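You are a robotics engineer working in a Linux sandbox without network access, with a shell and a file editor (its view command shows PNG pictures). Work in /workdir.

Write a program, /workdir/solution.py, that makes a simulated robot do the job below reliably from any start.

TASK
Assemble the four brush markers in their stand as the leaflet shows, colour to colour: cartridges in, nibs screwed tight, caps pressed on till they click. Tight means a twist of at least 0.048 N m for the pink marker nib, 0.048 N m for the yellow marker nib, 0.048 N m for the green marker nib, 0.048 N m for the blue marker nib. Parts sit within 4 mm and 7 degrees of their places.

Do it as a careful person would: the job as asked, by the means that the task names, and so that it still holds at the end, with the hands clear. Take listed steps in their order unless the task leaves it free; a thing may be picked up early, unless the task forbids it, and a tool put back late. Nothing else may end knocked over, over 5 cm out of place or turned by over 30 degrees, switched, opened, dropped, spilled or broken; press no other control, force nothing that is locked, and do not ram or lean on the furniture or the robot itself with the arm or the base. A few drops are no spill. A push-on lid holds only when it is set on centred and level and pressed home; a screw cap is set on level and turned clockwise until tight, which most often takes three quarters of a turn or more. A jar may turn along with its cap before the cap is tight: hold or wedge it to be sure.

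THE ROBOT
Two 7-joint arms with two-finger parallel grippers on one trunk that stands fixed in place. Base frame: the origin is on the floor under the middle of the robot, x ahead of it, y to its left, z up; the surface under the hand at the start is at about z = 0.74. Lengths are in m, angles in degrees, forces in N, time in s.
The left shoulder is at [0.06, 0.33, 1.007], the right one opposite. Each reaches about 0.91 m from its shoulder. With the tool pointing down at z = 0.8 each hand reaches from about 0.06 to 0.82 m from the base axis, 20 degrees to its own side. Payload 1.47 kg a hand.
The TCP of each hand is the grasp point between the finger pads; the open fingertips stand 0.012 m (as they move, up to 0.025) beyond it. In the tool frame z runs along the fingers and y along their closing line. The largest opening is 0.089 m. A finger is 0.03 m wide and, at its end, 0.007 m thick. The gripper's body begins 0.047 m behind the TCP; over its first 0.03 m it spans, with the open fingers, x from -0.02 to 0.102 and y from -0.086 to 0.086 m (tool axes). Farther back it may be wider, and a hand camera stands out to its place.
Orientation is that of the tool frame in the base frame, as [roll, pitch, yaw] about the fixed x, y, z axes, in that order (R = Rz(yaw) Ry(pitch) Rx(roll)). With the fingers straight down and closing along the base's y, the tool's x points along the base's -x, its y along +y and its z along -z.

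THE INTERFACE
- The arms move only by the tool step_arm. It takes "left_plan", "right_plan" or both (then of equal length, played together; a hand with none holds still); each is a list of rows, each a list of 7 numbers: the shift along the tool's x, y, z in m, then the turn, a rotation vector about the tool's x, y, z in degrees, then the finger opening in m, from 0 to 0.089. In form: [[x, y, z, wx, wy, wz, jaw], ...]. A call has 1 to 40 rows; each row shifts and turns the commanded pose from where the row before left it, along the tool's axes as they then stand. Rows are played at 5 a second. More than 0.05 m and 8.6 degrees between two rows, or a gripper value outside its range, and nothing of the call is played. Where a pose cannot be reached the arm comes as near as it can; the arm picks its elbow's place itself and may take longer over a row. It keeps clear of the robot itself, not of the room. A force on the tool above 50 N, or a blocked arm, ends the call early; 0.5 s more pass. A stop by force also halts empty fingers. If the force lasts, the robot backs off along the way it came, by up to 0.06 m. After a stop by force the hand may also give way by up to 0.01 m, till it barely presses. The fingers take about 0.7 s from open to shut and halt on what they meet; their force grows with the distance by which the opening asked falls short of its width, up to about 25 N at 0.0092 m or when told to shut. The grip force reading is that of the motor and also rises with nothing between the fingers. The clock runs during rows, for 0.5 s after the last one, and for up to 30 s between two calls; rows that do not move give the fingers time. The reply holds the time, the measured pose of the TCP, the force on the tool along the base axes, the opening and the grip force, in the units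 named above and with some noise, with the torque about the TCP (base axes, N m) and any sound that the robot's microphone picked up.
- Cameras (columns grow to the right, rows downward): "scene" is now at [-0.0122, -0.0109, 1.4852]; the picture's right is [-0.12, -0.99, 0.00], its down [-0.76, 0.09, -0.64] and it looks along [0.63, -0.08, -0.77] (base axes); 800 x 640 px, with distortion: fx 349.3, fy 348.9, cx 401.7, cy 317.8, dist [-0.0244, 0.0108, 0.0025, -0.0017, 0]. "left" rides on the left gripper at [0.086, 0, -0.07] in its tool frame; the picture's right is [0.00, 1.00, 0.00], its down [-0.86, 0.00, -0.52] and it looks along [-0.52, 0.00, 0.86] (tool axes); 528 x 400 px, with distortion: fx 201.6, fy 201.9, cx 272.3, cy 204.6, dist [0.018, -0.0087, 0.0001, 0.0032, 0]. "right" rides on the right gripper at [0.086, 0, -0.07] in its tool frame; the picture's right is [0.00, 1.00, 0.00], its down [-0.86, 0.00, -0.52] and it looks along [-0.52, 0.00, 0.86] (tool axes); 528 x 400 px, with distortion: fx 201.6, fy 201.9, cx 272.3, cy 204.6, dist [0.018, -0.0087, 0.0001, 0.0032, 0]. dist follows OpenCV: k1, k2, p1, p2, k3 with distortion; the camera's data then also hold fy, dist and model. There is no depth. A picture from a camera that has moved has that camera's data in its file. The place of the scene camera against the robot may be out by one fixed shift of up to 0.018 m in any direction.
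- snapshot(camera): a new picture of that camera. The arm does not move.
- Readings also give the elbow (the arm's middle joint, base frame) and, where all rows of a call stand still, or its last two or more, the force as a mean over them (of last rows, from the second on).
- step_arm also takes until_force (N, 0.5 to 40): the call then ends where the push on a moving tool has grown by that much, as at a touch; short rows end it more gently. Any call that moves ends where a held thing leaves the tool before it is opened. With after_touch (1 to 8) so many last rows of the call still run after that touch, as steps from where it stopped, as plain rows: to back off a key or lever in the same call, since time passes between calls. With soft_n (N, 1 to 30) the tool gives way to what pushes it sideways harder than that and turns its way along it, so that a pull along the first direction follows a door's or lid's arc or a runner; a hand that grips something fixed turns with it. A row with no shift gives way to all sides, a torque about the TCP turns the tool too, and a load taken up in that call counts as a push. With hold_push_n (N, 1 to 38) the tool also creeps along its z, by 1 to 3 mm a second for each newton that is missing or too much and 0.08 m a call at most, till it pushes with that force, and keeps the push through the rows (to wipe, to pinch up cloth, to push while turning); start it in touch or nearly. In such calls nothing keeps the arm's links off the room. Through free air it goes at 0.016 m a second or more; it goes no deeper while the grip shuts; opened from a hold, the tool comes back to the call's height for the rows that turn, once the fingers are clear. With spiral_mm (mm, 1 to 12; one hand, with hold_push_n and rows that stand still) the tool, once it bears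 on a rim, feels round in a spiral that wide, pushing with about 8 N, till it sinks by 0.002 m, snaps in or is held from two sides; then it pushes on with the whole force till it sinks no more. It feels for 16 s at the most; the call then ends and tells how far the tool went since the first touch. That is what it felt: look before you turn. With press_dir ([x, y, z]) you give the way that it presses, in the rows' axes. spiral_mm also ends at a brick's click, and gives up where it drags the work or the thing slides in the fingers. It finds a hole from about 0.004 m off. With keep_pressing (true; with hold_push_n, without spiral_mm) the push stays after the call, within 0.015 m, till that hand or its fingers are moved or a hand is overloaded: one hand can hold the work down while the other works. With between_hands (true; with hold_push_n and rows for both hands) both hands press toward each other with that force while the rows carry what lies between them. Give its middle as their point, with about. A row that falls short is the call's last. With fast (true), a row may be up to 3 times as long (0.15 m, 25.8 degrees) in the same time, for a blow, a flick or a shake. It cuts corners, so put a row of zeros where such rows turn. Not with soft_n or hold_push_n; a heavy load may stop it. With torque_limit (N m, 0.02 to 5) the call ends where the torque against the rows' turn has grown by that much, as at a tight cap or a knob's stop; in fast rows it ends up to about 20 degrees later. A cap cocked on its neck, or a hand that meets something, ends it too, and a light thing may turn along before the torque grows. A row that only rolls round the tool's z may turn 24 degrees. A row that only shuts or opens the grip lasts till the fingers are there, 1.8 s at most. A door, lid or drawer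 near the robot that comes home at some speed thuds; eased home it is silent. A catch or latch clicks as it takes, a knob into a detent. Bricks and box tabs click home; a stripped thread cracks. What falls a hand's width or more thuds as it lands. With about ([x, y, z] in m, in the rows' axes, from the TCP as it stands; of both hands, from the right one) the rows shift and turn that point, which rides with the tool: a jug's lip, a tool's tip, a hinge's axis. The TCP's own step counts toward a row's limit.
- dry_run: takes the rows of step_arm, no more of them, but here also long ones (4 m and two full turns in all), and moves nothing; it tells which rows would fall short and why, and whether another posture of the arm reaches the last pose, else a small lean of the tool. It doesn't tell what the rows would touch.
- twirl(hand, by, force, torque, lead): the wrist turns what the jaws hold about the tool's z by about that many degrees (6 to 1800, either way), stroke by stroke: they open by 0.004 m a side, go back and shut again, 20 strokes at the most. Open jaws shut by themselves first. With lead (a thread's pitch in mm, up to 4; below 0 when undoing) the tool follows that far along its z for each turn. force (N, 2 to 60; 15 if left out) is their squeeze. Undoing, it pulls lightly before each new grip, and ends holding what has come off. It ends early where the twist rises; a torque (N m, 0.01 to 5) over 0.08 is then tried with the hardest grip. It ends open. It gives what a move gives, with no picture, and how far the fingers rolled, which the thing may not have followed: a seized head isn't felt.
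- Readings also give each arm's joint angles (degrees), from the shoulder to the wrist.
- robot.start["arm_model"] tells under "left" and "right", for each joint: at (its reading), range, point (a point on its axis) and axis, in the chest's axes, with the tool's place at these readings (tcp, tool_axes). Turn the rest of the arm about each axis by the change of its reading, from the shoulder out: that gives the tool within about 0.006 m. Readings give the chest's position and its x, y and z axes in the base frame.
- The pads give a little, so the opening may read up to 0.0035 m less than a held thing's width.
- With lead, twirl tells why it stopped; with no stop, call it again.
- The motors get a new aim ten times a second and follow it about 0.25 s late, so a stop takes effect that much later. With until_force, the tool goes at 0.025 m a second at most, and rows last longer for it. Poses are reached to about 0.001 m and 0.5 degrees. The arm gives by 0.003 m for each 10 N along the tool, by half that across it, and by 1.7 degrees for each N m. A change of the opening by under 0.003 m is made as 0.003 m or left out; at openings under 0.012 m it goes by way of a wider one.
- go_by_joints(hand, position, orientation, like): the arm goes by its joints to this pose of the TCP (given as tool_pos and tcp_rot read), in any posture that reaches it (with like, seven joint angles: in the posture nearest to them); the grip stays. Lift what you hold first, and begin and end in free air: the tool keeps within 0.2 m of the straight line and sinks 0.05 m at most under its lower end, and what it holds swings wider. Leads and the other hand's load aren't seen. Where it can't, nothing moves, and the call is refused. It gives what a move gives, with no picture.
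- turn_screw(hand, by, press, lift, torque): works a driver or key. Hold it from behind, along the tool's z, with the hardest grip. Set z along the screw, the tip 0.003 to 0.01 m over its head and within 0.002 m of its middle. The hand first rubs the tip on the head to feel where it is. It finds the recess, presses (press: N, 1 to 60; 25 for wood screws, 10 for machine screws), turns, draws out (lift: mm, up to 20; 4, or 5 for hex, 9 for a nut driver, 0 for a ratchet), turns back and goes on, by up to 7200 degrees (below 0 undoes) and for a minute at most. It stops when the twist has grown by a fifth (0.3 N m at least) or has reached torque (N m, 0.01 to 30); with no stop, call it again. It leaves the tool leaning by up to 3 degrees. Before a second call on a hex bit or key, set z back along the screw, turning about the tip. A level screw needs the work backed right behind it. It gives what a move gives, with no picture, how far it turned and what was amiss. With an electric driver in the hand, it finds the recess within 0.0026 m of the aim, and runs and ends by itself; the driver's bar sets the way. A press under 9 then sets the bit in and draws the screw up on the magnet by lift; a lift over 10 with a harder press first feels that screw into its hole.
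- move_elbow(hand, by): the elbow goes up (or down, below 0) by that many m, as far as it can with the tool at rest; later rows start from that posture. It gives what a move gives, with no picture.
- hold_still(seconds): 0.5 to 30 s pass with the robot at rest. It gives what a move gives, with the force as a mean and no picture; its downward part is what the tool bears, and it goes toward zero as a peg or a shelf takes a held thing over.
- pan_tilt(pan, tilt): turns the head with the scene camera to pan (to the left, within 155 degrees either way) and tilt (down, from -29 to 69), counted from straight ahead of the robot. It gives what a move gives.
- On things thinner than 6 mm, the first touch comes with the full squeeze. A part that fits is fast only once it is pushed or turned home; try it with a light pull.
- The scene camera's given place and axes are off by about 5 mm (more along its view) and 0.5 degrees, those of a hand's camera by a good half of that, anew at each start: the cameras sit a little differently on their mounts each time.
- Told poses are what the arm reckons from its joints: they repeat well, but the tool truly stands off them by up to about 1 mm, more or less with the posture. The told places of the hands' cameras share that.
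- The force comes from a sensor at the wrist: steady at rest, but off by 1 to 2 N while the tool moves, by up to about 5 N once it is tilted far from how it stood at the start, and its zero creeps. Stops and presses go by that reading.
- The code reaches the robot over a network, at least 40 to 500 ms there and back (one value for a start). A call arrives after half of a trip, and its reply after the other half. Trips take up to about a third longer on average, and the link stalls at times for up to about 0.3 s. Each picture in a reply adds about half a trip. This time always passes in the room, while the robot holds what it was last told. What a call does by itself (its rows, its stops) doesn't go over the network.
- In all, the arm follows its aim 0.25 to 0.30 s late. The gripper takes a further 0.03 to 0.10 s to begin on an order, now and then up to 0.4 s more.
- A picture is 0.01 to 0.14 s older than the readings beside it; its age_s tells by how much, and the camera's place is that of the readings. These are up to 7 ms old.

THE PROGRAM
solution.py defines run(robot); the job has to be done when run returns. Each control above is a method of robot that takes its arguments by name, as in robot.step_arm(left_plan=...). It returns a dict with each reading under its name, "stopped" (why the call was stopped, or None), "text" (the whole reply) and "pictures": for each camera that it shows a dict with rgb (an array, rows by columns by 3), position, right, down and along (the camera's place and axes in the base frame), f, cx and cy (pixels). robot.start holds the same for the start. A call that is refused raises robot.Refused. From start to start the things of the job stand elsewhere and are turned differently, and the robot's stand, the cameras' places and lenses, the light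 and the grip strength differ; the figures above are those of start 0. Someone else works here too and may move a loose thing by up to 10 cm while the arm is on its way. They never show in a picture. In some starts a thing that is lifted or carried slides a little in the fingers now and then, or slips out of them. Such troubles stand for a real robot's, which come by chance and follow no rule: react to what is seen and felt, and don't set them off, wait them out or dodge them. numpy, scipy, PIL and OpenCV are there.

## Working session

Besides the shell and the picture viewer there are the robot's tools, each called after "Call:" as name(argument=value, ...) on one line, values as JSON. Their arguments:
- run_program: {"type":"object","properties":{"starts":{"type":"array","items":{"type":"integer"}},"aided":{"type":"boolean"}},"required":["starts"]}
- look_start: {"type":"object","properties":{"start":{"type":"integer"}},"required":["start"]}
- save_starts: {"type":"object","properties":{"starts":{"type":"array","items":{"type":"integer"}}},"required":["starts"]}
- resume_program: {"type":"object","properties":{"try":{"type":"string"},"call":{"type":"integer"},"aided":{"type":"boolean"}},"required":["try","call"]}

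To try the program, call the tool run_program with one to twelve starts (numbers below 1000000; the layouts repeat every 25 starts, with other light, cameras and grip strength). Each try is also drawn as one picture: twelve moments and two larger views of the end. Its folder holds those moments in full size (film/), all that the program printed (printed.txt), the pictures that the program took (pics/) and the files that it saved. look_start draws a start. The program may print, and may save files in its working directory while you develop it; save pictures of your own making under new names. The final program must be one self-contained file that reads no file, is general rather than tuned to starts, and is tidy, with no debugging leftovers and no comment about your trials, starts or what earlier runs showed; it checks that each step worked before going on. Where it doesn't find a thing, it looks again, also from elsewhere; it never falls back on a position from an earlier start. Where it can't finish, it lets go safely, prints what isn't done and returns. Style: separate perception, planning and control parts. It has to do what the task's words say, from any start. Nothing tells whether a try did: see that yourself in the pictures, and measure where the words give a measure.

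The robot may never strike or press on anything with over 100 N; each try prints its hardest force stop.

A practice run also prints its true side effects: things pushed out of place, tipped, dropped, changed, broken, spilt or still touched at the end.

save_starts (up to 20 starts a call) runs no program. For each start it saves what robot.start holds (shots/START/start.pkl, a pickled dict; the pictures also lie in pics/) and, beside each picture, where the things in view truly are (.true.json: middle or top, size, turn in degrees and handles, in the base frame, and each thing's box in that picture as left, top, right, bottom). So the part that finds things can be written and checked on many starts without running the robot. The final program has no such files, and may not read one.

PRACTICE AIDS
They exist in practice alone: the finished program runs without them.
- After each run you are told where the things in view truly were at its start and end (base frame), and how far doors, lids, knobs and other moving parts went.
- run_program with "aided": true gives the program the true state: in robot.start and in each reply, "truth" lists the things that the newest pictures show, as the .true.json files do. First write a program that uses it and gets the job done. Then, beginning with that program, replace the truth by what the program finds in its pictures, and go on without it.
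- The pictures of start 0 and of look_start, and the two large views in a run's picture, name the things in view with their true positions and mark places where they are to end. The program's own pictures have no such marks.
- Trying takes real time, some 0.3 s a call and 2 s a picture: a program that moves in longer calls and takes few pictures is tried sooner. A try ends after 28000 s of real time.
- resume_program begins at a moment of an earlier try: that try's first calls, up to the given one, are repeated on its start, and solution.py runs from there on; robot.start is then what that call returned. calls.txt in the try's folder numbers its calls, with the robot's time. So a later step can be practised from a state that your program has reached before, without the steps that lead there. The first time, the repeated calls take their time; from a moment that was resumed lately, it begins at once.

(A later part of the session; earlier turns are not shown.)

```bash
cd /workdir && cat src/30_planning.py
```

```text
# =============================================================================
# Planning
# =============================================================================

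FAR = 0.04               # clearances are not measured beyond this
TRAVEL_CLEARANCE = 0.015
LINK_SLACK = 0.01        # the links keep this much more room than the hand
BASELINE = 0.08          # between the two views of a look
RELEASE_GAP = 9 * MM     # the fingers open by this much to let go
ELBOW_FOLD = 158         # folded farther, the arm comes too near to itself


class Chain:
    """Kinematics of one arm; every method works on many postures at once."""

    SEEDS = np.array([[0, 10, 0, 80, 0, 40, 0], [0, 30, 0, 110, 0, -40, 0],
                      [-20, 30, 30, 120, -110, 85, 0], [20, 30, -30, 120, 110, 85, 0],
                      [20, 30, 30, 120, -110, 85, 0], [-20, 30, -30, 120, 110, 85, 0]], float)

    def __init__(self, start, hand):
        model = start["arm_model"][hand]
        chest = make_pose(start["chest position"], np.array(start["chest axes"]).T)
        self.zero, self.range = np.array(model["at"]), np.array(model["range"])
        self.range[3, 1] = min(self.range[3, 1], ELBOW_FOLD)
        self.points = transform(chest, np.array(model["point"]))
        self.axes = unit(np.array(model["axis"]) @ chest[:3, :3].T)
        tool_axes = np.array(model["tool_axes"])
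        self.tool = chest @ make_pose(model["tcp"], frame(tool_axes[2], tool_axes[0]))
        self.skews = np.cross(np.eye(3), self.axes[:, None])
        self.shoulder = self.points[0]

    def forward(self, q):
        """The tool's pose, and a point on the axis of each joint with that axis."""
        angles = np.radians(np.atleast_2d(q) - self.zero)[:, :, None, None]
        turns = np.eye(3) + np.sin(angles) * self.skews + (1 - np.cos(angles)) * (self.skews @ self.skews)
        axes, offset = np.broadcast_to(np.eye(3), (len(turns), 3, 3)), 0.0
        points, directions = [], []
        for i in range(7):
            points.append(axes @ self.points[i] + offset)
            directions.append(axes @ self.axes[i])
            axes = axes @ turns[:, i]
            offset = points[i] - axes @ self.points[i]
        return make_pose(offset, axes) @ self.tool, np.stack(points, 1), np.stack(directions, 1)

    def refine(self, poses, q):
        """Postures near q that reach the poses, and whether they do.

        Six joints set the TCP and the direction of the fingers; the last one then sets the roll.
        """
        q = np.array(np.broadcast_to(q, (len(poses), 7)), float)
        low, high = self.range[:, 0] + 4, self.range[:, 1] - 4
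        active = np.arange(len(q))
        for _ in range(40):
            tool, points, axes = self.forward(q[active])
            goal = poses[active]
            error = np.concatenate([goal[:, :3, 3] - tool[:, :3, 3],
                                    0.2 * (goal[:, :3, 2] - tool[:, :3, 2])], axis=1)
            off = np.linalg.norm(error, axis=1) > 0.2 * MM
            active = active[off]
            if not len(active):
                break
            tool, points, axes = tool[off], points[off, :6], axes[off, :6]
            jacobian = np.concatenate([np.cross(axes, tool[:, None, :3, 3] - points),
                                       0.2 * np.cross(axes, tool[:, None, :3, 2])], axis=2)
            normal = jacobian @ jacobian.transpose(0, 2, 1) + 2e-4 * np.eye(6)
            step = np.degrees(np.linalg.solve(normal, jacobian @ error[off, :, None])[..., 0])
            step *= np.minimum(1, 20 / (np.abs(step).max(axis=1, keepdims=True) + 1e-9))
            q[active, :6] = np.clip(q[active, :6] + step, low[:6], high[:6])
        tool, _, axes = self.forward(q)
        have, want = tool[:, :3, 0], poses[:, :3, 0]
        roll = np.degrees(np.arctan2(dot(np.cross(have, want), axes[:, 6]), dot(have, want)))
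        q[:, 6] = (q[:, 6] + roll + 180) % 360 - 180
        reached = (q[:, 6] > low[6]) & (q[:, 6] < high[6])
        reached[active] = False
        return q, reached

    def postures(self, poses, current):
        """Postures from several seeds that reach the poses, with the index of the pose of each."""
        seeds = np.tile(np.vstack([self.SEEDS, current]), (len(poses), 1, 1))
        wrists = poses[:, :3, 3] - 0.25 * poses[:, :3, 2] - self.shoulder
        seeds[:, :-1, 0] += azimuth_of(wrists)[:, None] * self.axes[0, 2]
        index = np.repeat(np.arange(len(poses)), seeds.shape[1])
        q, reached = self.refine(poses[index], seeds.reshape(-1, 7))
        return q[reached], index[reached]

    def strain(self, q):
        """How unhandy postures are: near a joint's limit, stretched out or with the elbow low."""
        room = np.minimum(q - self.range[:, 0], self.range[:, 1] - q)
        _, points, _ = self.forward(q)
        stretch = np.linalg.norm(points[:, 4] - self.shoulder, axis=1)
        return (np.sum(np.clip(1 - room / 20, 0, 1) ** 2, axis=1) * 3 + np.clip((stretch - 0.60) / 0.03, 0, None) ** 2
                + np.clip((self.shoulder[2] + 0.1 - points[:, 3, 2]) / 0.1, 0, None) ** 2)

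    def links(self, q):
        """The tool's pose, and balls that cover the arm up to the hand: their centres and radii."""
        tool, points, axes = self.forward(q)
        shoulder, upper, elbow, wrist, flange = (points[:, i] for i in (0, 2, 3, 4, 6))
        bend = wrist + axes[:, 4] * dot(elbow - wrist, axes[:, 4])[:, None] * 0.75
        housing = flange - 0.1 * tool[:, :3, 2]
        spans = [(shoulder, upper, 0.075), (elbow, bend, 0.07), (bend, wrist, 0.055), (housing, flange, 0.047)]
        centres = [a + (b - a) * k for a, b, _ in spans for k in (0, 0.25, 0.5, 0.75, 1)] + [wrist]
        radii = [radius for _, _, radius in spans for _ in range(5)] + [0.065]
        return tool, np.stack(centres, axis=1), np.array(radii)

    def solids(self, q, jaw):
        tool, centres, radii = self.links(q)
        return [Ball(c, r) for c, r in zip(centres[0], radii)] + [b.placed(tool[0]) for b in hand_boxes(jaw)]


def clearance(solids, points, radii=0.0):
    """For each set of points (n, m, 3), the least distance of balls round them from the solids."""
    flat = points.reshape(-1, 3)
    radii = np.broadcast_to(radii, points.shape[:-1]).ravel()
    least = np.full(len(flat), FAR)
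    low, high, reach = flat.min(axis=0), flat.max(axis=0), radii.max() + FAR
    squares = dot(flat, flat)
    for solid in solids:
        centre, limit = solid.centre, solid.bound + reach
        if np.linalg.norm(centre - np.clip(centre, low, high)) < limit:
            near = np.flatnonzero(squares - 2 * flat @ centre < limit ** 2 - centre @ centre)
            least[near] = np.minimum(least[near], solid.distance(flat[near]) - radii[near])
    return least.reshape(points.shape[:-1]).min(axis=-1)


@functools.lru_cache(maxsize=64)
def hand_points(jaw, fine):
    """Points on the hand's surface; fine ones lie close enough to miss no stud or nib tip."""
    boxes = hand_boxes(jaw)
    spacings = [4 * MM] * 2 + [6 * MM] * 2 + [9 * MM] * 4 + [16 * MM] * 2 + [22 * MM] * 4
    return np.vstack([box.skin(spacing if fine else 28 * MM) for box, spacing in zip(boxes, spacings)])


def hand_clearance(solids, poses, jaw, fine=True):
    return clearance(solids, transform(poses, hand_points(round(jaw, 3), fine)))


def sweep_clearance(solids, starts, ends, jaw):
    """The hand's clearance on straight ways along which it does not turn."""
    ways = ends[:, :3, 3] - starts[:, :3, 3]
    shares = np.linspace(0, 1, int(np.linalg.norm(ways, axis=1).max() / (12 * MM)) + 2)
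    return np.min([hand_clearance(solids, shifted(starts, share * ways), jaw, fine=False) for share in shares], axis=0)


def load_clearance(solids, poses, load):
    """Clearance of a part that is given in the tool frame."""
    stations = np.linspace(0, load.kind.length, 7)
    return clearance(solids, transform(poses, load.at(stations)), load.kind.radius_at(stations))


def holding(load, part, closings):
    """Tool poses that put a load, given in the tool frame, where a part is, for directions of the closing line."""
    axes = frame(part.axis, closings) @ frame(load.axis, [0, 1, 0]).T
    return make_pose(part.foot - axes @ load.foot, axes)


def holdings(load, part, spacing=10):
    """Such poses all round the part, beginning with a level closing line, in which the fingers don't point up."""
    level = frame(part.axis, np.cross(part.axis, UP) if part.is_lying else [1, 0, 0])
    poses = holding(load, part, heading(np.arange(0, 360, spacing)) @ level.T)
    return poses[poses[:, 2, 2] < 0.05]


def gripped(part, angle, station, overhang):
    """A part in the tool frame: at an angle to the fingers, which reach by the overhang beyond a station of it."""
    axis = np.array([np.sin(np.radians(angle)), 0, -np.cos(np.radians(angle))])
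    return replace(part, foot=UP * (fingertip(2 * part.kind.radius) - overhang) - axis * station, axis=axis)


def between_pads(part, tool):
    """A part in the tool frame after the fingers have shut on it and centred it."""
    load = part.placed(np.linalg.inv(tool))
    return replace(load, foot=load.foot * [1, 0, 1], axis=unit(load.axis * [1, 0, 1]))


def contact_length(load):
    x, _, z = load.at(np.arange(MM / 2, load.kind.shank, MM)).T
    depth = fingertip(2 * load.kind.radius) - z
    return np.sum((np.abs(x) < PAD_HALF_WIDTH - MM) & (depth > MM) & (depth < PAD_LENGTH - MM)) * MM


def grasps(part, angles):
    """Ways to hold a part, as (cost, load), the cheapest first. The angles are given in order of preference."""
    radius, found = part.kind.radius, []
    overhangs = [(0.52 * radius, 0), (0.38 * radius, 0.7), (0.25 * radius, 1.8)] if part.is_lying else [(9 * MM, 0)]
    for (rank, angle), (overhang, cost) in itertools.product(enumerate(angles), overhangs):
        for station in np.arange(0, part.kind.shank + 8 * MM, 4 * MM):
            load = gripped(part, angle, station, overhang)
            contact = contact_length(load)
            if contact > 9 * MM:
                off_pad = max(0.0, 12 * MM - station) + max(0.0, station - part.kind.shank + 6 * MM)
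                found.append((0.3 * rank + cost + max(0.0, 26 * MM - contact) / (8 * MM) + off_pad / (20 * MM), load))
    return sorted(found, key=lambda grasp: grasp[0])


def lookouts(poses):
    """From a load that hangs over its place: two poses, drawn back and to either side, that show the place."""
    across = unit(poses[..., :3, 1] * [1, 1, 0])
    back = (30 + 45 * (1 - poses[..., 2:3, 2] ** 2)) * MM * np.cross(across, UP)
    return [shifted(poses, side * 45 * MM * across + back) for side in (-1, 1)]


def turned_about(poses, point, angle):
    """Poses turned about the upright line through a point."""
    return make_pose(point, turn(UP * angle)) @ make_pose(-point) @ poses


def tightness(room):
    """The cost of having only so much room round the hand; infinite where it is too little."""
    return np.where(room > 1.5 * MM, 2.5 * np.clip(1 - room / (7 * MM), 0, 1) ** 2, np.inf)


def likely_places(world, kind, colour):
    """Where to look for a part: where it is known to be, then at the patches of its colour. With each, whether it may stand."""
    def unlikeliness(place):
        wrong_board = world.has_sockets_at(place) != (kind in (BARREL, CARTRIDGE))
        return 0.3 * wrong_board + np.linalg.norm(place - world.last_seen.get((kind, colour), place))

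    known = world.loose.get((kind, colour))
    places = sorted((spot.place for spot in world.spots if spot.colour == colour), key=unlikeliness)
    return ([(known.middle, not known.is_lying)] if known else []) + [(p, world.has_sockets_at(p)) for p in places]


@dataclass(eq=False)
class Reach:
    """A way for the arm to work at a pose: it travels to a posture above it and sinks from there."""
    pose: np.ndarray
    posture: np.ndarray
    rise: float
    above: np.ndarray
    cost: float
    load: Part = None           # what the fingers hold at the pose, in the tool frame
    jaw: float = JAW_OPEN       # their opening as they come down round it
    stroke: float = 0.0         # how far the hand can turn it, either way from the pose


class Planner:
    """Plans for one arm in the world as it is known, with the other arm at rest."""

    def __init__(self, chain, posture, world, other_arm, failed_picks=(), refused=()):
        self.chain, self.posture, self.world = chain, posture, world
        self.failed_picks, self.refused = failed_picks, refused
        self.ground, self.things = world.ground(), world.things() + other_arm
        self.solids = self.ground + self.things

    # --- Postures and routes

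    def arm_clearance(self, q, jaw, load=None):
        tool, centres, radii = self.chain.links(q)
        room = np.minimum(clearance(self.solids, centres[:, 2:], radii[2:]),
                          hand_clearance(self.solids, tool, jaw, fine=False))
        return room if load is None else np.minimum(room, load_clearance(self.solids, tool, load))

    def best_reach(self, poses, costs, rise=0.0, others=(), origin=None):
        """The cheapest way to one of the poses that also reaches it risen, and its like in each of the others."""
        origin = self.posture if origin is None else origin
        usable = np.flatnonzero(np.isfinite(costs))
        if not len(usable):
            return None
        q, index = self.chain.postures(poses[usable], origin)
        if not len(q):
            return None
        index = usable[index]
        strain, room, good = np.zeros(len(q)), np.full(len(q), FAR), np.ones(len(q), bool)
        for goals in (poses, *others, shifted(poses, rise * UP)):
            there, reached = self.chain.refine(goals[index], q)
            way = np.linalg.inv(poses[index]) @ goals[index]
            allowed = 12 + 400 * np.linalg.norm(way[:, :3, 3], axis=1) + 1.3 * np.degrees(Rotation.from_matrix(way[:, :3, :3]).magnitude())
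            good &= reached & (np.abs(there - q).max(axis=1) < allowed)
            _, centres, radii = self.chain.links(there)
            room = np.minimum(room, clearance(self.solids, centres[:, 2:], radii[2:]))
            strain = np.maximum(strain, self.chain.strain(there))
        total = costs[index] + strain + np.linalg.norm(there - origin, axis=1) / 200 + 2 * np.clip(1 - room / 0.025, 0, 1)
        total += sum(10.0 * (np.abs(there - posture).max(axis=1) < 20) for posture in self.refused)
        total[~good | (room < LINK_SLACK)] = np.inf
        best = np.argmin(total)
        return Reach(poses[index[best]], q[best], rise, there[best], total[best]) if np.isfinite(total[best]) else None

    def leg_is_free(self, start, end, jaw, load, ends):
        """Whether the straight way between two postures is clear; a load also keeps near the line of the ends."""
        steps = int(np.abs(end - start).max() / 2.5) + 2
        q = start + np.linspace(0, 1, steps)[:, None] * (end - start)
        places = self.chain.forward(q)[0][:, :3, 3]
        if load is not None:
            line = (ends[1] - ends[0])[:2]
            along = np.clip((places - ends[0])[:, :2] @ line / (line @ line + 1e-9), 0, 1)
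            if np.linalg.norm((places - ends[0])[:, :2] - np.outer(along, line), axis=1).max() > 0.1:
                return False
        from_ends = np.linalg.norm(places[:, None] - ends, axis=2).min(axis=1)
        needed = np.minimum(TRAVEL_CLEARANCE, 3 * MM + 0.3 * from_ends)
        return all(np.all(self.arm_clearance(q[k::3], jaw, load) > needed[k::3]) for k in range(min(3, steps)))

    def route(self, goal, jaw, load=None):
        """Postures that lead to the goal posture by straight legs, or None."""
        ends = np.array([self.posture, goal])
        tools = self.chain.forward(ends)[0]
        places = tools[:, :3, 3]

        def is_free(stops):
            stops = [self.posture, *stops]
            return all(self.leg_is_free(a, b, jaw, load, places) for a, b in zip(stops, stops[1:]))

        def raised(share, rise, inward):
            """A posture on the way that has the tool over the straight line, raised and drawn in."""
            q = self.posture + share * (goal - self.posture)
            tool = self.chain.forward(q)[0]
            place = places[0] + share * (places[1] - places[0])
            tool[0, :3, 3] = place + rise * UP + inward * unit(self.chain.shoulder - place)
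            q_new, reached = self.chain.refine(tool, q)
            return q_new[0] if reached[0] and abs(q_new[0, 6] - q[6]) < 90 else None

        if is_free([goal]):
            return [goal]
        for shares in ([0.5], [0.15, 0.85], [0, 0.5, 1], [0, 0.25, 0.5, 0.75, 1]):
            for rise, inward in itertools.product((0.03, 0.07, 0.12, 0.18), (0, 0.05, 0.09)):
                stops = [raised(share, rise, inward) for share in shares]
                if all(q is not None for q in stops) and is_free(stops + [goal]):
                    return stops + [goal]
        return None

    # --- Work

    def park(self, side):
        poses = make_pose([0.33, 0.52 * side, 1.03], leaning(side * np.array([20.0]), np.array([10.0])))
        return self.best_reach(poses, np.zeros(1))

    def look(self, target, distance, slant, azimuth):
        """A reach for the first of two views of a target; the second lies a baseline along the tool's y."""
        turns, leans, backs = (grid.ravel() for grid in np.meshgrid([0, -25, 25, -60, 60, -95, 95], [0, -15, 15, 30], [0, 0.04]))
        axes = leaning(azimuth + turns, slant + 14 + leans)
        sights = np.outer(distance + backs, unit([-0.25, 0, 1])) + [0, BASELINE / 2, 0]
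        firsts = make_pose(target - np.einsum("nij,nj->ni", axes, CAMERA_POSE[:3, 3] + sights), axes)
        seconds = shifted(firsts, BASELINE * axes[:, :, 1])
        room = sweep_clearance(self.solids, firsts, seconds, JAW_OPEN)
        costs = np.abs(turns) / 40 + np.abs(leans) / 10 + backs / 0.04
        return self.best_reach(firsts, np.where(room > TRAVEL_CLEARANCE + 3 * MM, costs, np.inf), others=[seconds])

    def picking(self, part, load):
        """A reach that brings the open fingers round a loose part so that they take it as that load."""
        poses = holdings(load, part, 15)
        poses = poses[hand_clearance(self.ground, poses, 2 * part.kind.radius + 12 * MM, fine=False) > 1.2 * MM]
        if not len(poses):
            return None
        jaws = 2 * part.kind.radius + np.array([14, 10, 7]) * MM
        costs = np.array([tightness(hand_clearance(self.things, poses, jaw))
                          + np.where(hand_clearance(self.ground, poses, jaw) > 1.2 * MM, 0, np.inf) for jaw in jaws])
        rise = 0.07 if part.is_lying else 0.1
        reach = self.best_reach(poses, costs.min(axis=0) + 3 * np.abs(poses[:, 2, 1]) + self.regret(poses), rise)
        return reach and replace(reach, load=load, jaw=jaws[np.argmin(costs[:, np.argmin(np.abs(poses - reach.pose).sum(axis=(1, 2)))])])

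    def regret(self, poses):
        """The cost of poses for being like ones at which a pick has failed."""
        return sum(2.0 * ((np.linalg.norm(poses[:, :3, 3] - failed[:3, 3], axis=1) < 5 * MM)
                          & (np.abs(poses[:, :3, :3] - failed[:3, :3]).max(axis=(1, 2)) < 0.15)) for failed in self.failed_picks)

    def release_costs(self, poses, load):
        jaws = 2 * load.kind.radius + np.array([0, RELEASE_GAP])
        return tightness(np.minimum(*(hand_clearance(self.solids, poses, jaw) for jaw in jaws)))

    def placing(self, load, step, origin=None):
        """A reach that brings a load to where the step ends, from a height at which the hand can look aside."""
        foot = self.world.stand.hole(load.colour) + UP * (step.end - HOLE_DEPTH)
        poses = holdings(load, replace(load, foot=foot, axis=UP))
        poses = poses[dot(poses[:, :3, 2], foot - self.chain.shoulder) > -0.05]
        if not len(poses):
            return None
        rise = max([step.mouth] + [marker.kind.length for marker in self.world.markers()]) + 22 * MM - step.end
        asides = lookouts(shifted(poses, UP * rise))
        costs = self.release_costs(poses, load)
        costs[sweep_clearance(self.solids, *asides, 2 * load.kind.radius) < 6 * MM] = np.inf
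        reach = self.best_reach(poses, costs, rise, asides, origin)
        return reach and replace(reach, load=load)

    def free_patches(self, kind):
        """Points on level ground, the roomiest first, that are handy for the arm and leave room for a part."""
        world = self.world
        corners = np.vstack([thing.solid().skin(1.0) for thing in (world.stand, *world.boards)])
        low, high = corners.min(axis=0) + 0.04, corners.max(axis=0) - 0.04
        points = np.array([(x, y, world.level_at([x, y, 0])) for x in np.arange(low[0], high[0], 0.02)
                           for y in np.arange(low[1], high[1], 0.02)])
        points = points[np.abs(np.linalg.norm((points - self.chain.shoulder)[:, :2], axis=1) - 0.5) < 0.17]
        rim = circle(kind.length / 2 + 10 * MM, count=8)
        points = points[[all(abs(world.level_at(p) - point[2]) < MM for p in point + rim) for point in points]]
        points = points[points[:, 2] < STUD_BOARD_TOP + MM]
        if not len(points):
            return points
        return points[np.argsort(-clearance(self.things, points[:, None] + rim + UP * kind.radius), kind="stable")]

    def laying(self, load, origin=None):
        """A reach that lays or stands a load on a free patch of the ground."""
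        kind, poses = load.kind, []
        for point in self.free_patches(kind)[:60]:
            lying = [replace(load, foot=point + UP * kind.radius - axis * kind.length / 2, axis=axis)
                     for axis in heading(azimuth_of(point - self.chain.shoulder) + np.array([0, -50, 50, -100, 100]))]
            for part in (*lying, replace(load, foot=point, axis=UP)):
                if clearance(self.things, part.at(np.linspace(0, kind.length, 5))[None], kind.radius)[0] > 12 * MM:
                    poses += list(holdings(load, part, 180 if part.is_lying else 90))
        poses = np.reshape(poses, (-1, 4, 4))
        if len(poses):
            poses = poses[hand_clearance(self.ground, shifted(poses, 3 * MM * UP), 2 * kind.radius, fine=False) > 0][:120]
        if not len(poses):
            return None
        costs = tightness(hand_clearance(self.things, poses, 2 * kind.radius + RELEASE_GAP))
        reach = self.best_reach(poses, costs + 2.0 * (poses[:, 2, :3] @ load.axis > 0.9), 0.07, origin=origin)
        return reach and replace(reach, load=load)

    def transfer(self, part, angles, putting):
        """The best pick of a part after which putting(load, origin) finds a way on; or None."""
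        best, least = None, np.inf
        for cost, load in grasps(part, angles):
            if cost + 1.5 >= least:
                break
            pick = self.picking(part, load)
            put = pick and cost + pick.cost < least and putting(load, pick.above)
            if put and cost + pick.cost + put.cost < least:
                least = cost + pick.cost + put.cost
                best = replace(pick, cost=least)
        return best

    def fetching(self, part, step):
        angles = (82, 74, 88, 66, 58, 50) if part.is_lying else (10, 20, 0, 70, 30, 60, 40, 50)
        return self.transfer(part, angles, lambda load, origin: self.placing(load, step, origin))

    def clearing(self, part):
        """The best pick of a part that is only to be laid down elsewhere."""
        angles = (90, 105, 75, 120, 60, 135, 45) if part.is_lying else (45, 55) if part.tilt < 90 else (135, 125)
        return self.transfer(part, angles, self.laying)

    def steadying(self, marker):
        """A reach that takes a marker's barrel from the side, just above the stand."""
        options = []
        for cost, angle in enumerate((85, 78)):
            load = gripped(marker, angle, 45 * MM, 7 * MM)
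            poses = holdings(load, marker)
            poses = poses[dot(poses[:, :3, 2], marker.foot - self.chain.shoulder) > 0]
            jaw = 2 * marker.kind.radius + 14 * MM
            reach = self.best_reach(poses, cost + tightness(hand_clearance(self.solids, poses, jaw)), 0.125)
            options += [replace(reach, load=load, jaw=jaw)] if reach else []
        return min(options, key=lambda reach: reach.cost, default=None)

    def screwing(self, nib):
        """A reach that takes a nib from above in the middle of a stroke; the hand leans where it must."""
        best, jaw = None, 2 * NIB.radius + RELEASE_GAP
        for cost, angle, stroke in sorted((a / 12 + (72 - s) / 20, a, s) for a in (0, 12, 24, 36) for s in (72, 48, 30)):
            if best and best.cost < cost + 1:
                break
            load = gripped(nib, angle, 14 * MM + PAD_HALF_WIDTH * np.sin(np.radians(angle)), 9 * MM)
            poses = holdings(load, nib, 6)
            room = hand_clearance(self.solids, shifted(poses, -5.5 * MM * UP), jaw)
            room = ndimage.minimum_filter1d(room, stroke // 3 + 1, mode="wrap")[::3]
            ends = [turned_about(poses[::3], nib.foot, side * stroke) for side in (-1, 1)]
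            reach = self.best_reach(poses[::3], cost + tightness(room), 0.075, ends)
            if reach and (best is None or reach.cost < best.cost):
                best = replace(reach, load=load, jaw=jaw, stroke=stroke)
        return best
```

```bash
cd /workdir && sed -n 1,380p src/20_perception.py
```

```text
# =============================================================================
# Perception
# =============================================================================

TABLE_CHROMA = np.array([-0.15, 0.0, -0.11])    # log of red, green and blue over green, in white light


def camera_pose(picture):
    return make_pose(picture["position"], frame(picture["along"], picture["right"]))


class View:
    """A white-balanced picture with the pose of its camera."""

    def __init__(self, picture, pose, gains=1.0):
        self.pose, self.origin = pose, pose[:3, 3]
        self.rgb = picture["rgb"].astype(np.float32) * np.float32(gains)
        self.focus = np.array([picture["f"], picture.get("fy", picture["f"])])
        self.middle = np.array([picture["cx"], picture["cy"]]) - 0.5
        self.distortion = np.array(picture.get("dist", np.zeros(5)), float)
        self.clear = np.ones(self.rgb.shape[:2], np.uint8)    # zero where the robot's own hand is in the way
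        self.fixed = collections.defaultdict(lambda: np.zeros_like(self.clear))    # where a colour is no loose part's
        self.maps = {}

    def project(self, points):
        local = (points - self.origin) @ self.pose[:3, :3]
        depth = np.maximum(local[..., 2], 0.01)
        x, y = np.clip(local[..., 0] / depth, -2, 2), np.clip(local[..., 1] / depth, -2, 2)
        k1, k2, p1, p2, k3 = self.distortion
        r2 = x * x + y * y
        radial = 1 + r2 * (k1 + np.minimum(r2, 3) * (k2 + r2 * k3))
        bent = np.stack([x * radial + 2 * p1 * x * y + p2 * (r2 + 2 * x * x),
                         y * radial + 2 * p2 * x * y + p1 * (r2 + 2 * y * y)], axis=-1)
        return bent * self.focus + self.middle

    def on_plane(self, pixels, height):
        """Where the rays through the pixels meet a level plane."""
        straight = (np.reshape(pixels, (-1, 1, 2)) - self.middle) / self.focus
        straight = cv2.undistortPoints(straight, np.eye(3), self.distortion).reshape(-1, 2)
        rays = np.column_stack([straight, np.ones(len(straight))]) @ self.pose[:3, :3].T
        return self.origin + rays * ((height - self.origin[2]) / np.minimum(rays[:, 2:], -1e-3))

    def chroma(self):
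        """Log of red over green and of blue over green, which shade does not change."""
        logs = np.log(cv2.GaussianBlur(self.rgb, (0, 0), 0.6) + 5)
        return logs[..., 0] - logs[..., 1], logs[..., 2] - logs[..., 1]

    def redness(self):
        return cv2.GaussianBlur(self.chroma[0], (0, 0), 0.8)


def sample(image, pixels):
    """Bilinear values of an image at pixels of any shape; zero outside it."""
    return ndimage.map_coordinates(image, [pixels[..., 1], pixels[..., 0]], order=1, output=np.float32)


def white_balance(picture):
    """Gains that give the table top, the greenest large surface in view, its own colour."""
    small = cv2.resize(picture["rgb"], None, fx=0.25, fy=0.25, interpolation=cv2.INTER_AREA).reshape(-1, 3)
    small = small[(small.min(axis=1) > 35) & (small.max(axis=1) < 240)]
    logs = np.log(small.astype(float))
    logs -= logs[:, 1:2]
    greenness = -logs[:, 0] - 0.3 * logs[:, 2]
    low, high = np.percentile(greenness, [88, 97])
    return np.exp(TABLE_CHROMA - np.median(logs[(greenness >= low) & (greenness <= high)], axis=0))


# --- Fitting the outline of a rigid body to edges ----------------------------

def circle(radius, height=0.0, count=32):
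    return heading(np.arange(count) * 360 / count) * radius + UP * height


def outline(view, pieces, spacing=1.5):
    """Points round the silhouette of convex pieces, each given by its corners, with outward image normals."""
    hulls = []
    for corners in pieces:
        pixels = view.project(corners)
        order = cv2.convexHull(pixels.astype(np.float32), returnPoints=False).ravel()
        sides = np.roll(pixels[order], -1, axis=0) - pixels[order]
        lengths = np.linalg.norm(sides, axis=1) + 1e-9
        hulls.append((corners[order], pixels[order], sides[:, ::-1] * [1, -1] / lengths[:, None], lengths))
    all_points, all_normals = [], []
    for hull in hulls:
        corners, _, normals, lengths = hull
        ends = np.cumsum(lengths)
        steps = np.arange(spacing / 2, ends[-1], max(spacing, ends[-1] / 400))
        side = np.searchsorted(ends, steps)
        back = ((ends[side] - steps) / lengths[side])[:, None]
        points = corners[side] * back + np.roll(corners, -1, axis=0)[side] * (1 - back)
        beyond = view.project(points) + normals[side]
        outer = np.ones(len(points), bool)
        for other in hulls:
            if other is not hull:
                outer &= (beyond @ other[2].T - dot(other[1], other[2])).max(axis=1) > 0.3
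        all_points.append(points[outer])
        all_normals.append(normals[side][outer])
    return np.vstack(all_points), np.vstack(all_normals)


def find_edges(image, pixels, normals, reach):
    """Offset along each normal at which the image falls most steeply, and by how much per pixel."""
    offsets = np.arange(-reach - 1, reach + 1.01, 0.5)
    profiles = sample(image, pixels[:, None] + offsets[:, None] * normals[:, None])
    falls = ndimage.convolve1d(profiles[:, :-2] - profiles[:, 2:], [0.25, 0.5, 0.25], axis=1, mode="nearest")
    offsets = offsets[1:-1]
    best = 1 + np.argmax((falls * np.exp(-0.5 * (offsets / (1.3 * reach)) ** 2))[:, 1:-1], axis=1)
    before, peak, after = (falls[np.arange(len(best)), best + k] for k in (-1, 0, 1))
    between = 0.5 * (after - before) / np.maximum(2 * peak - before - after, 1e-6)
    return offsets[best] + 0.5 * np.clip(between, -1, 1), np.where(np.abs(between) <= 1, peak, 0)


@dataclass(eq=False)
class Fit:
    pose: np.ndarray
    found: int      # points of the outline at which an edge lies
    expected: int   # points of the outline that are in view

    @property
    def support(self):
        return self.found / max(self.expected, 1)


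def fit_outline(views, body, pose, spread, reaches=(5, 3, 2, 2)):
    """Move a body from a guessed pose until its outline lies on edges in the views.

    The spread says how far the guess may be out: three shifts in mm and three turns, in the body's axes.
    Blur makes all edges seem a little too far in or out; that is fitted along with the pose.
    """
    scale = np.array([MM] * 3 + [np.radians(1)] * 3)
    stiffness = 1 / np.array([*spread, 0.3]) ** 2
    moved = np.zeros(7)
    for reach in reaches:
        slopes, offsets, expected = [], [], 0
        for view in views:
            points, normals = outline(view, [transform(pose, piece) for piece in body.pieces])
            local = (points - pose[:3, 3]) @ pose[:3, :3]
            pixels = view.project(points)
            seen = body.shows(view, local, pixels, normals) & (sample(view.clear, pixels) > 0.99)
            points, normals, local, pixels = points[seen], normals[seen], local[seen], pixels[seen]
            offset, fall = find_edges(body.image(view), pixels, normals, reach)
            real = body.is_edge(view, pixels + offset[:, None] * normals, normals, fall)
            nudged = view.project(points[:, None] + 1e-4 * pose[:3, :3].T)
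            push = dot(nudged - pixels[:, None], normals[:, None]) / 1e-4
            slope = np.column_stack([np.hstack([push, np.cross(local, push)]) * scale, np.ones(len(push))])
            slopes.append(slope[real])
            offsets.append(offset[real])
            expected += len(points)
        slopes, offsets = np.vstack(slopes), np.concatenate(offsets) - moved[6]
        step = np.zeros(7)
        for tolerance in (reach, reach / 2, reach / 3, reach / 4):
            weights = 1 / (1 + ((offsets - slopes @ step) / tolerance) ** 2) ** 2
            step = np.linalg.solve(slopes.T @ (slopes * weights[:, None]) + np.diag(stiffness),
                                   slopes.T @ (offsets * weights) - stiffness * moved)
        pose = pose @ make_pose(step[:3] * MM, turn(step[3:6]))
        moved += step
    return Fit(pose, int(np.sum(np.abs(offsets - slopes @ step) < 0.9)), expected)


class Body:
    """What fit_outline needs: convex pieces, and a mix of red, green and blue that is high on them."""
    pieces, mix, least_fall = (), (0, 0, 0), 5

    def image(self, view):
        if self.mix not in view.maps:
            view.maps[self.mix] = view.rgb @ np.float32(self.mix)
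        return view.maps[self.mix]

    def shows(self, view, points, pixels, normals):
        return np.ones(len(points), bool)

    def is_edge(self, view, pixels, normals, falls):
        return falls > self.least_fall


class Holes(Body):
    """The stand's holes, at the lower rim of their chamfer."""
    mix, least_fall = (-1, 0, 0.4), 8

    def __init__(self, middles):
        self.pieces = [circle(HOLE_RADIUS, -1.5 * MM) + middle for middle in middles]


class OnTable(Body):
    """A pale or wooden thing, which is redder than the table round it."""
    least_fall = 0.012

    def __init__(self, corners):
        self.pieces = [corners]

    def image(self, view):
        return view.redness

    def is_edge(self, view, pixels, normals, falls):
        return (falls > self.least_fall) & (sample(surface(view, "table"), pixels + 3 * normals) > 0.5)


class Fingers(Body):
    """The open fingers in the frame of the hand's camera as it should sit."""
    mix, least_fall = (-0.33, -0.34, -0.33), 10

    def __init__(self, width):
        self.corner = np.array([0, width / 2, fingertip(width)])
        layers = [((15.1, -14.1), (0.0, 1.0), (-0.3, -39)), ((16.1, -14.1), (2.0, 6.7), (-1.7, -39))]
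        self.pieces = [transform(np.linalg.inv(CAMERA_POSE),
                                 (self.corner + np.array(list(itertools.product(*layer))) * MM) * [1, side, 1])
                       for layer in layers for side in (-1, 1)]

    def shows(self, view, points, pixels, normals):
        points = transform(CAMERA_POSE, points)
        points[:, 1] = np.abs(points[:, 1])
        x, y, z = (points - self.corner).T / MM
        pad_without_corners = (y < 0.01) & (z > -30) & ((np.abs(x) < 11) | (z < -5))
        return pad_without_corners | ((y > 2.6) & (z > -17))


def find_camera_mount(pictures, width):
    """The true pose of a hand's camera in the tool frame, from where it sees the fingers; or None."""
    views, fingers = [View(picture, CAMERA_POSE) for picture in pictures], Fingers(width)
    rough = fit_outline(views, fingers, CAMERA_POSE, [8, 8, 8, 0.01, 0.01, 0.01], (16, 10, 5, 3))
    fit = fit_outline(views, fingers, rough.pose, [3, 3, 3, 0.3, 0.3, 0.3], (3, 2, 2))
    return CAMERA_POSE @ np.linalg.inv(fit.pose) @ CAMERA_POSE if fit.support > 0.6 else None


def hull_mask(view, pieces, margin):
    """The pixels that convex pieces cover, with a margin in pixels."""
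    mask = np.zeros(view.clear.shape, np.uint8)
    for corners in pieces:
        cv2.fillConvexPoly(mask, cv2.convexHull(np.int32(view.project(corners) * 8)), 1, shift=3)
    return cv2.dilate(mask, cv2.getStructuringElement(cv2.MORPH_ELLIPSE, (2 * margin + 1,) * 2)) > 0


def hand_view(picture, tool, mount, gains, width):
    """A view of a hand's camera, with the hand itself masked out."""
    view = View(picture, tool @ mount, gains)
    hide_hand(view, tool, width)
    return view


def hide_hand(view, tool, width):
    boxes = [box for pair in finger_boxes(width) for box in pair] + [PALM]
    view.clear[hull_mask(view, [box.placed(tool).skin(1.0) for box in boxes], 2)] = 0


# --- Parts -------------------------------------------------------------------

# For each colour: a mix that is high on it and about nought on the room, and the
# limits a * red chroma + b * blue chroma > c within which a pixel counts as of that colour.
PAINTS = {
    "pink": ((0.35, -1.0, 0.65), [(1, 0, 0.22), (-0.3, 1, 0.0)]),
    "yellow": ((0.25, 0.55, -1.1), [(0, -1, 0.47), (-1.6, -1, 0.3), (1, 0, -0.15)]),
    "green": ((-0.9, 0.9, -0.1), [(-1, 0, 0.29), (0.3, -1, 0.1)]),
    "blue": ((-0.4, -0.6, 1.0), [(0, 1, 0.18), (-1, 0, -0.06)]),
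}
LYING_LEVELS = np.array([0, 10, 20, 38]) * MM
STANDING_LEVELS = np.array([0, 4, 9, 20]) * MM
SOCKET_DEPTH = 16.2 * MM


def paint(view, colour):
    """For each pixel, from 0 to 1, how surely it is of the colour."""
    if colour not in view.maps:
        red, blue = view.chroma
        margin = np.minimum.reduce([a * red + b * blue - c for a, b, c in PAINTS[colour][1]])
        view.maps[colour] = np.clip(0.5 + margin / 0.12, 0, 1).astype(np.float32)
    return view.maps[colour]


def blobs(mask, least_area):
    """The pixels (column, row) of each connected patch."""
    _, labels, stats, _ = cv2.connectedComponentsWithStats(np.uint8(mask))
    return [np.argwhere(labels[y:y + h, x:x + w] == k)[:, ::-1] + (x, y)
            for k, (x, y, w, h, area) in enumerate(stats) if k and area >= least_area]


class PartBody(Body):
    """A part, with its middle as the origin and its axis as z. So much of its foot may be sunk out of sight."""

    def __init__(self, kind, colour, sunk=0.0):
        self.kind, self.colour, self.sunk, self.mix = kind, colour, sunk, PAINTS[colour][0]
        self.pieces = [np.vstack([circle(r0, max(s0, sunk)), circle(r1, s1)]) - UP * kind.length / 2
                       for s0, s1, r0, r1 in kind.sections]

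    def is_painted(self, stations):
        return self.kind.is_coloured(stations, 0.7 * MM) & (stations > self.sunk + MM if self.sunk else True)

    def shows(self, view, points, pixels, normals):
        return self.is_painted(points[:, 2] + self.kind.length / 2) & (sample(view.fixed[self.colour], pixels + 2 * normals) == 0)

    def is_edge(self, view, pixels, normals, falls):
        inside, outside = (sample(paint(view, self.colour), pixels + k * normals) for k in (-1.3, 2.5))
        return (falls > 4) & (inside > 0.3) & (outside < 0.6)

    def agreement(self, views, middles, axes):
        """For many poses: the share of points inside that have the colour, and that of points just outside."""
        kind = self.kind
        stations = np.linspace(self.sunk + 2 * MM, kind.length - 3 * MM, 11)
        stations = stations[self.is_painted(stations)]
        radii = kind.radius_at(stations)[:, None]
        centres = middles[:, None] + (stations - kind.length / 2)[:, None] * axes[:, None]
        sums = np.zeros((2, 2, len(middles)))
        for view in views:
            sight = unit(middles - view.origin)
            across = unit(np.cross(axes, sight) + 1e-9)
            along = np.cross(sight, across)
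            end_on = np.abs(dot(axes, sight))[:, None]
            inner = [centres + k * radii * across[:, None] for k in (-0.65, 0, 0.65)]
            outer = [centres + k * (radii + 3 * MM) * across[:, None] for k in (-1, 1)]
            for end, sign in ((0, -1), (kind.length, 1)):
                beyond = middles + (end - kind.length / 2) * axes + sign * along * (kind.radius_at(end) * end_on + 3 * MM)
                outer += [beyond[:, None]] * 3
            for row, points in enumerate((inner, outer)):
                pixels = np.rint(view.project(np.hstack(points))).astype(int)
                columns, rows = np.moveaxis(np.clip(pixels, 0, np.array(view.clear.shape[::-1]) - 1), -1, 0)
                seen = (view.clear > view.fixed[self.colour])[rows, columns] * (pixels[..., 0] == columns) * (pixels[..., 1] == rows)
                sums[row] += (paint(view, self.colour)[rows, columns] * seen).sum(axis=1), seen.sum(axis=1)
        least_seen = 1.6 * len(stations) * min(len(views), 2)
        return sums[0, 0] / np.maximum(sums[0, 1], least_seen), sums[1, 0] / np.maximum(sums[1, 1], 1)


def slices_of(part, sunk=0.0):
    """The part cut at its band, with its two end faces: the corners and the first and last station of each slice."""
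    kind, pose = part.kind, make_pose(part.foot, frame(part.axis, part.axis[[1, 2, 0]] * [1, -1, 1] + 1e-3))
    cuts = np.unique(np.clip([*kind.sections[:, :2].ravel(), *kind.bands.ravel()], sunk, None))
    for low, high in zip([cuts[0], *cuts], [*cuts, cuts[-1]]):
        corners = np.vstack([circle(kind.radius_at(low + 1e-6), low), circle(kind.radius_at(high - 1e-6), high)])
        yield transform(pose, corners), low, high


def part_mask(view, part, margin):
    return hull_mask(view, [corners for corners, _, _ in slices_of(part)], margin)


@dataclass(eq=False)
class Sighting:
    part: Part
    gain: float         # the pixels of its colour that it explains, less those that it calls for in vain
    quality: float      # up to 1: the share of it that has its colour, less that of its surroundings
    seen: float         # the share of it that is in view


def drawing(view, part, slices):
    """The part as a view would show it: the corner of a window, and in it where the part is, where it has
    its colour, and how surely that shows; seen at a grazing angle the plastic mirrors the room instead."""
    level, hulls = (view.origin - part.foot) @ part.axis, []
    for corners, low, high in sorted(slices, key=lambda piece: -abs((piece[1] + piece[2]) / 2 - level)):
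        coloured = float(part.kind.is_coloured((low + high) / 2))
        facing = np.linalg.norm(np.cross(unit(view.origin - part.at(low)), part.axis)) if high > low else 1.0
        hulls.append((view.project(corners), (255, 255 * coloured, 255 * coloured * np.clip((facing - 0.35) / 0.4, 0.15, 1))))
    every = np.vstack([pixels for pixels, _ in hulls])
    corner, size = np.floor(every.min(axis=0)) - 5, np.int32(np.ptp(every, axis=0)) + 12
    canvas = np.zeros((3 * size[1], 3 * size[0], 3), np.uint8)
    for pixels, values in hulls:
        cv2.fillConvexPoly(canvas, cv2.convexHull(np.int32((pixels - corner) * 24 + 8)), values, shift=3)
    return corner, np.moveaxis(cv2.resize(canvas, tuple(size), interpolation=cv2.INTER_AREA) / 255, -1, 0)


def compare(views, part, sunk=0.0):
    """Draw the part as each view would show it, and compare that with the pictures."""
    slices, sums = list(slices_of(part, sunk)), np.zeros(8)
    for view in views:
        corner, (covered, coloured, sure) = drawing(view, part, slices)
        window = np.float32([[1, 0, -corner[0]], [0, 1, -corner[1]]])
        own, seen, fixed = (cv2.warpAffine(image, window, covered.shape[::-1], flags=cv2.INTER_NEAREST)
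                            for image in (paint(view, part.colour), view.clear, view.fixed[part.colour]))
        gap = cv2.distanceTransform(np.uint8(covered < 0.5), cv2.DIST_L2, 3)
        around = seen * (gap > 2) * (gap < 4.5)
        core = cv2.distanceTransform(np.uint8(coloured > 0.5), cv2.DIST_L2, 3) > 1.5
        lacking = sure * seen * (1 - own) * (1 - fixed)
        sums += [x.sum() for x in (coloured, coloured * seen, sure * seen, coloured * seen * own,
                                   lacking, lacking * core, around, around * own)]
    area, shown, due, agreed, lacking, lacking_inside, ring, spilt = sums
    quality = agreed / max(agreed + 1.5 * lacking_inside, 0.45 * due, 1) - spilt / max(ring, 1)
    return Sighting(part, agreed - lacking, quality, shown / max(area, 1))


def measure_part(views, guess, spread, sunk=0.0, reaches=(5, 3, 2, 2), across=UP):
    """Refine a part's pose. The spread's z is along the part and its x as near as can be to `across`."""
```

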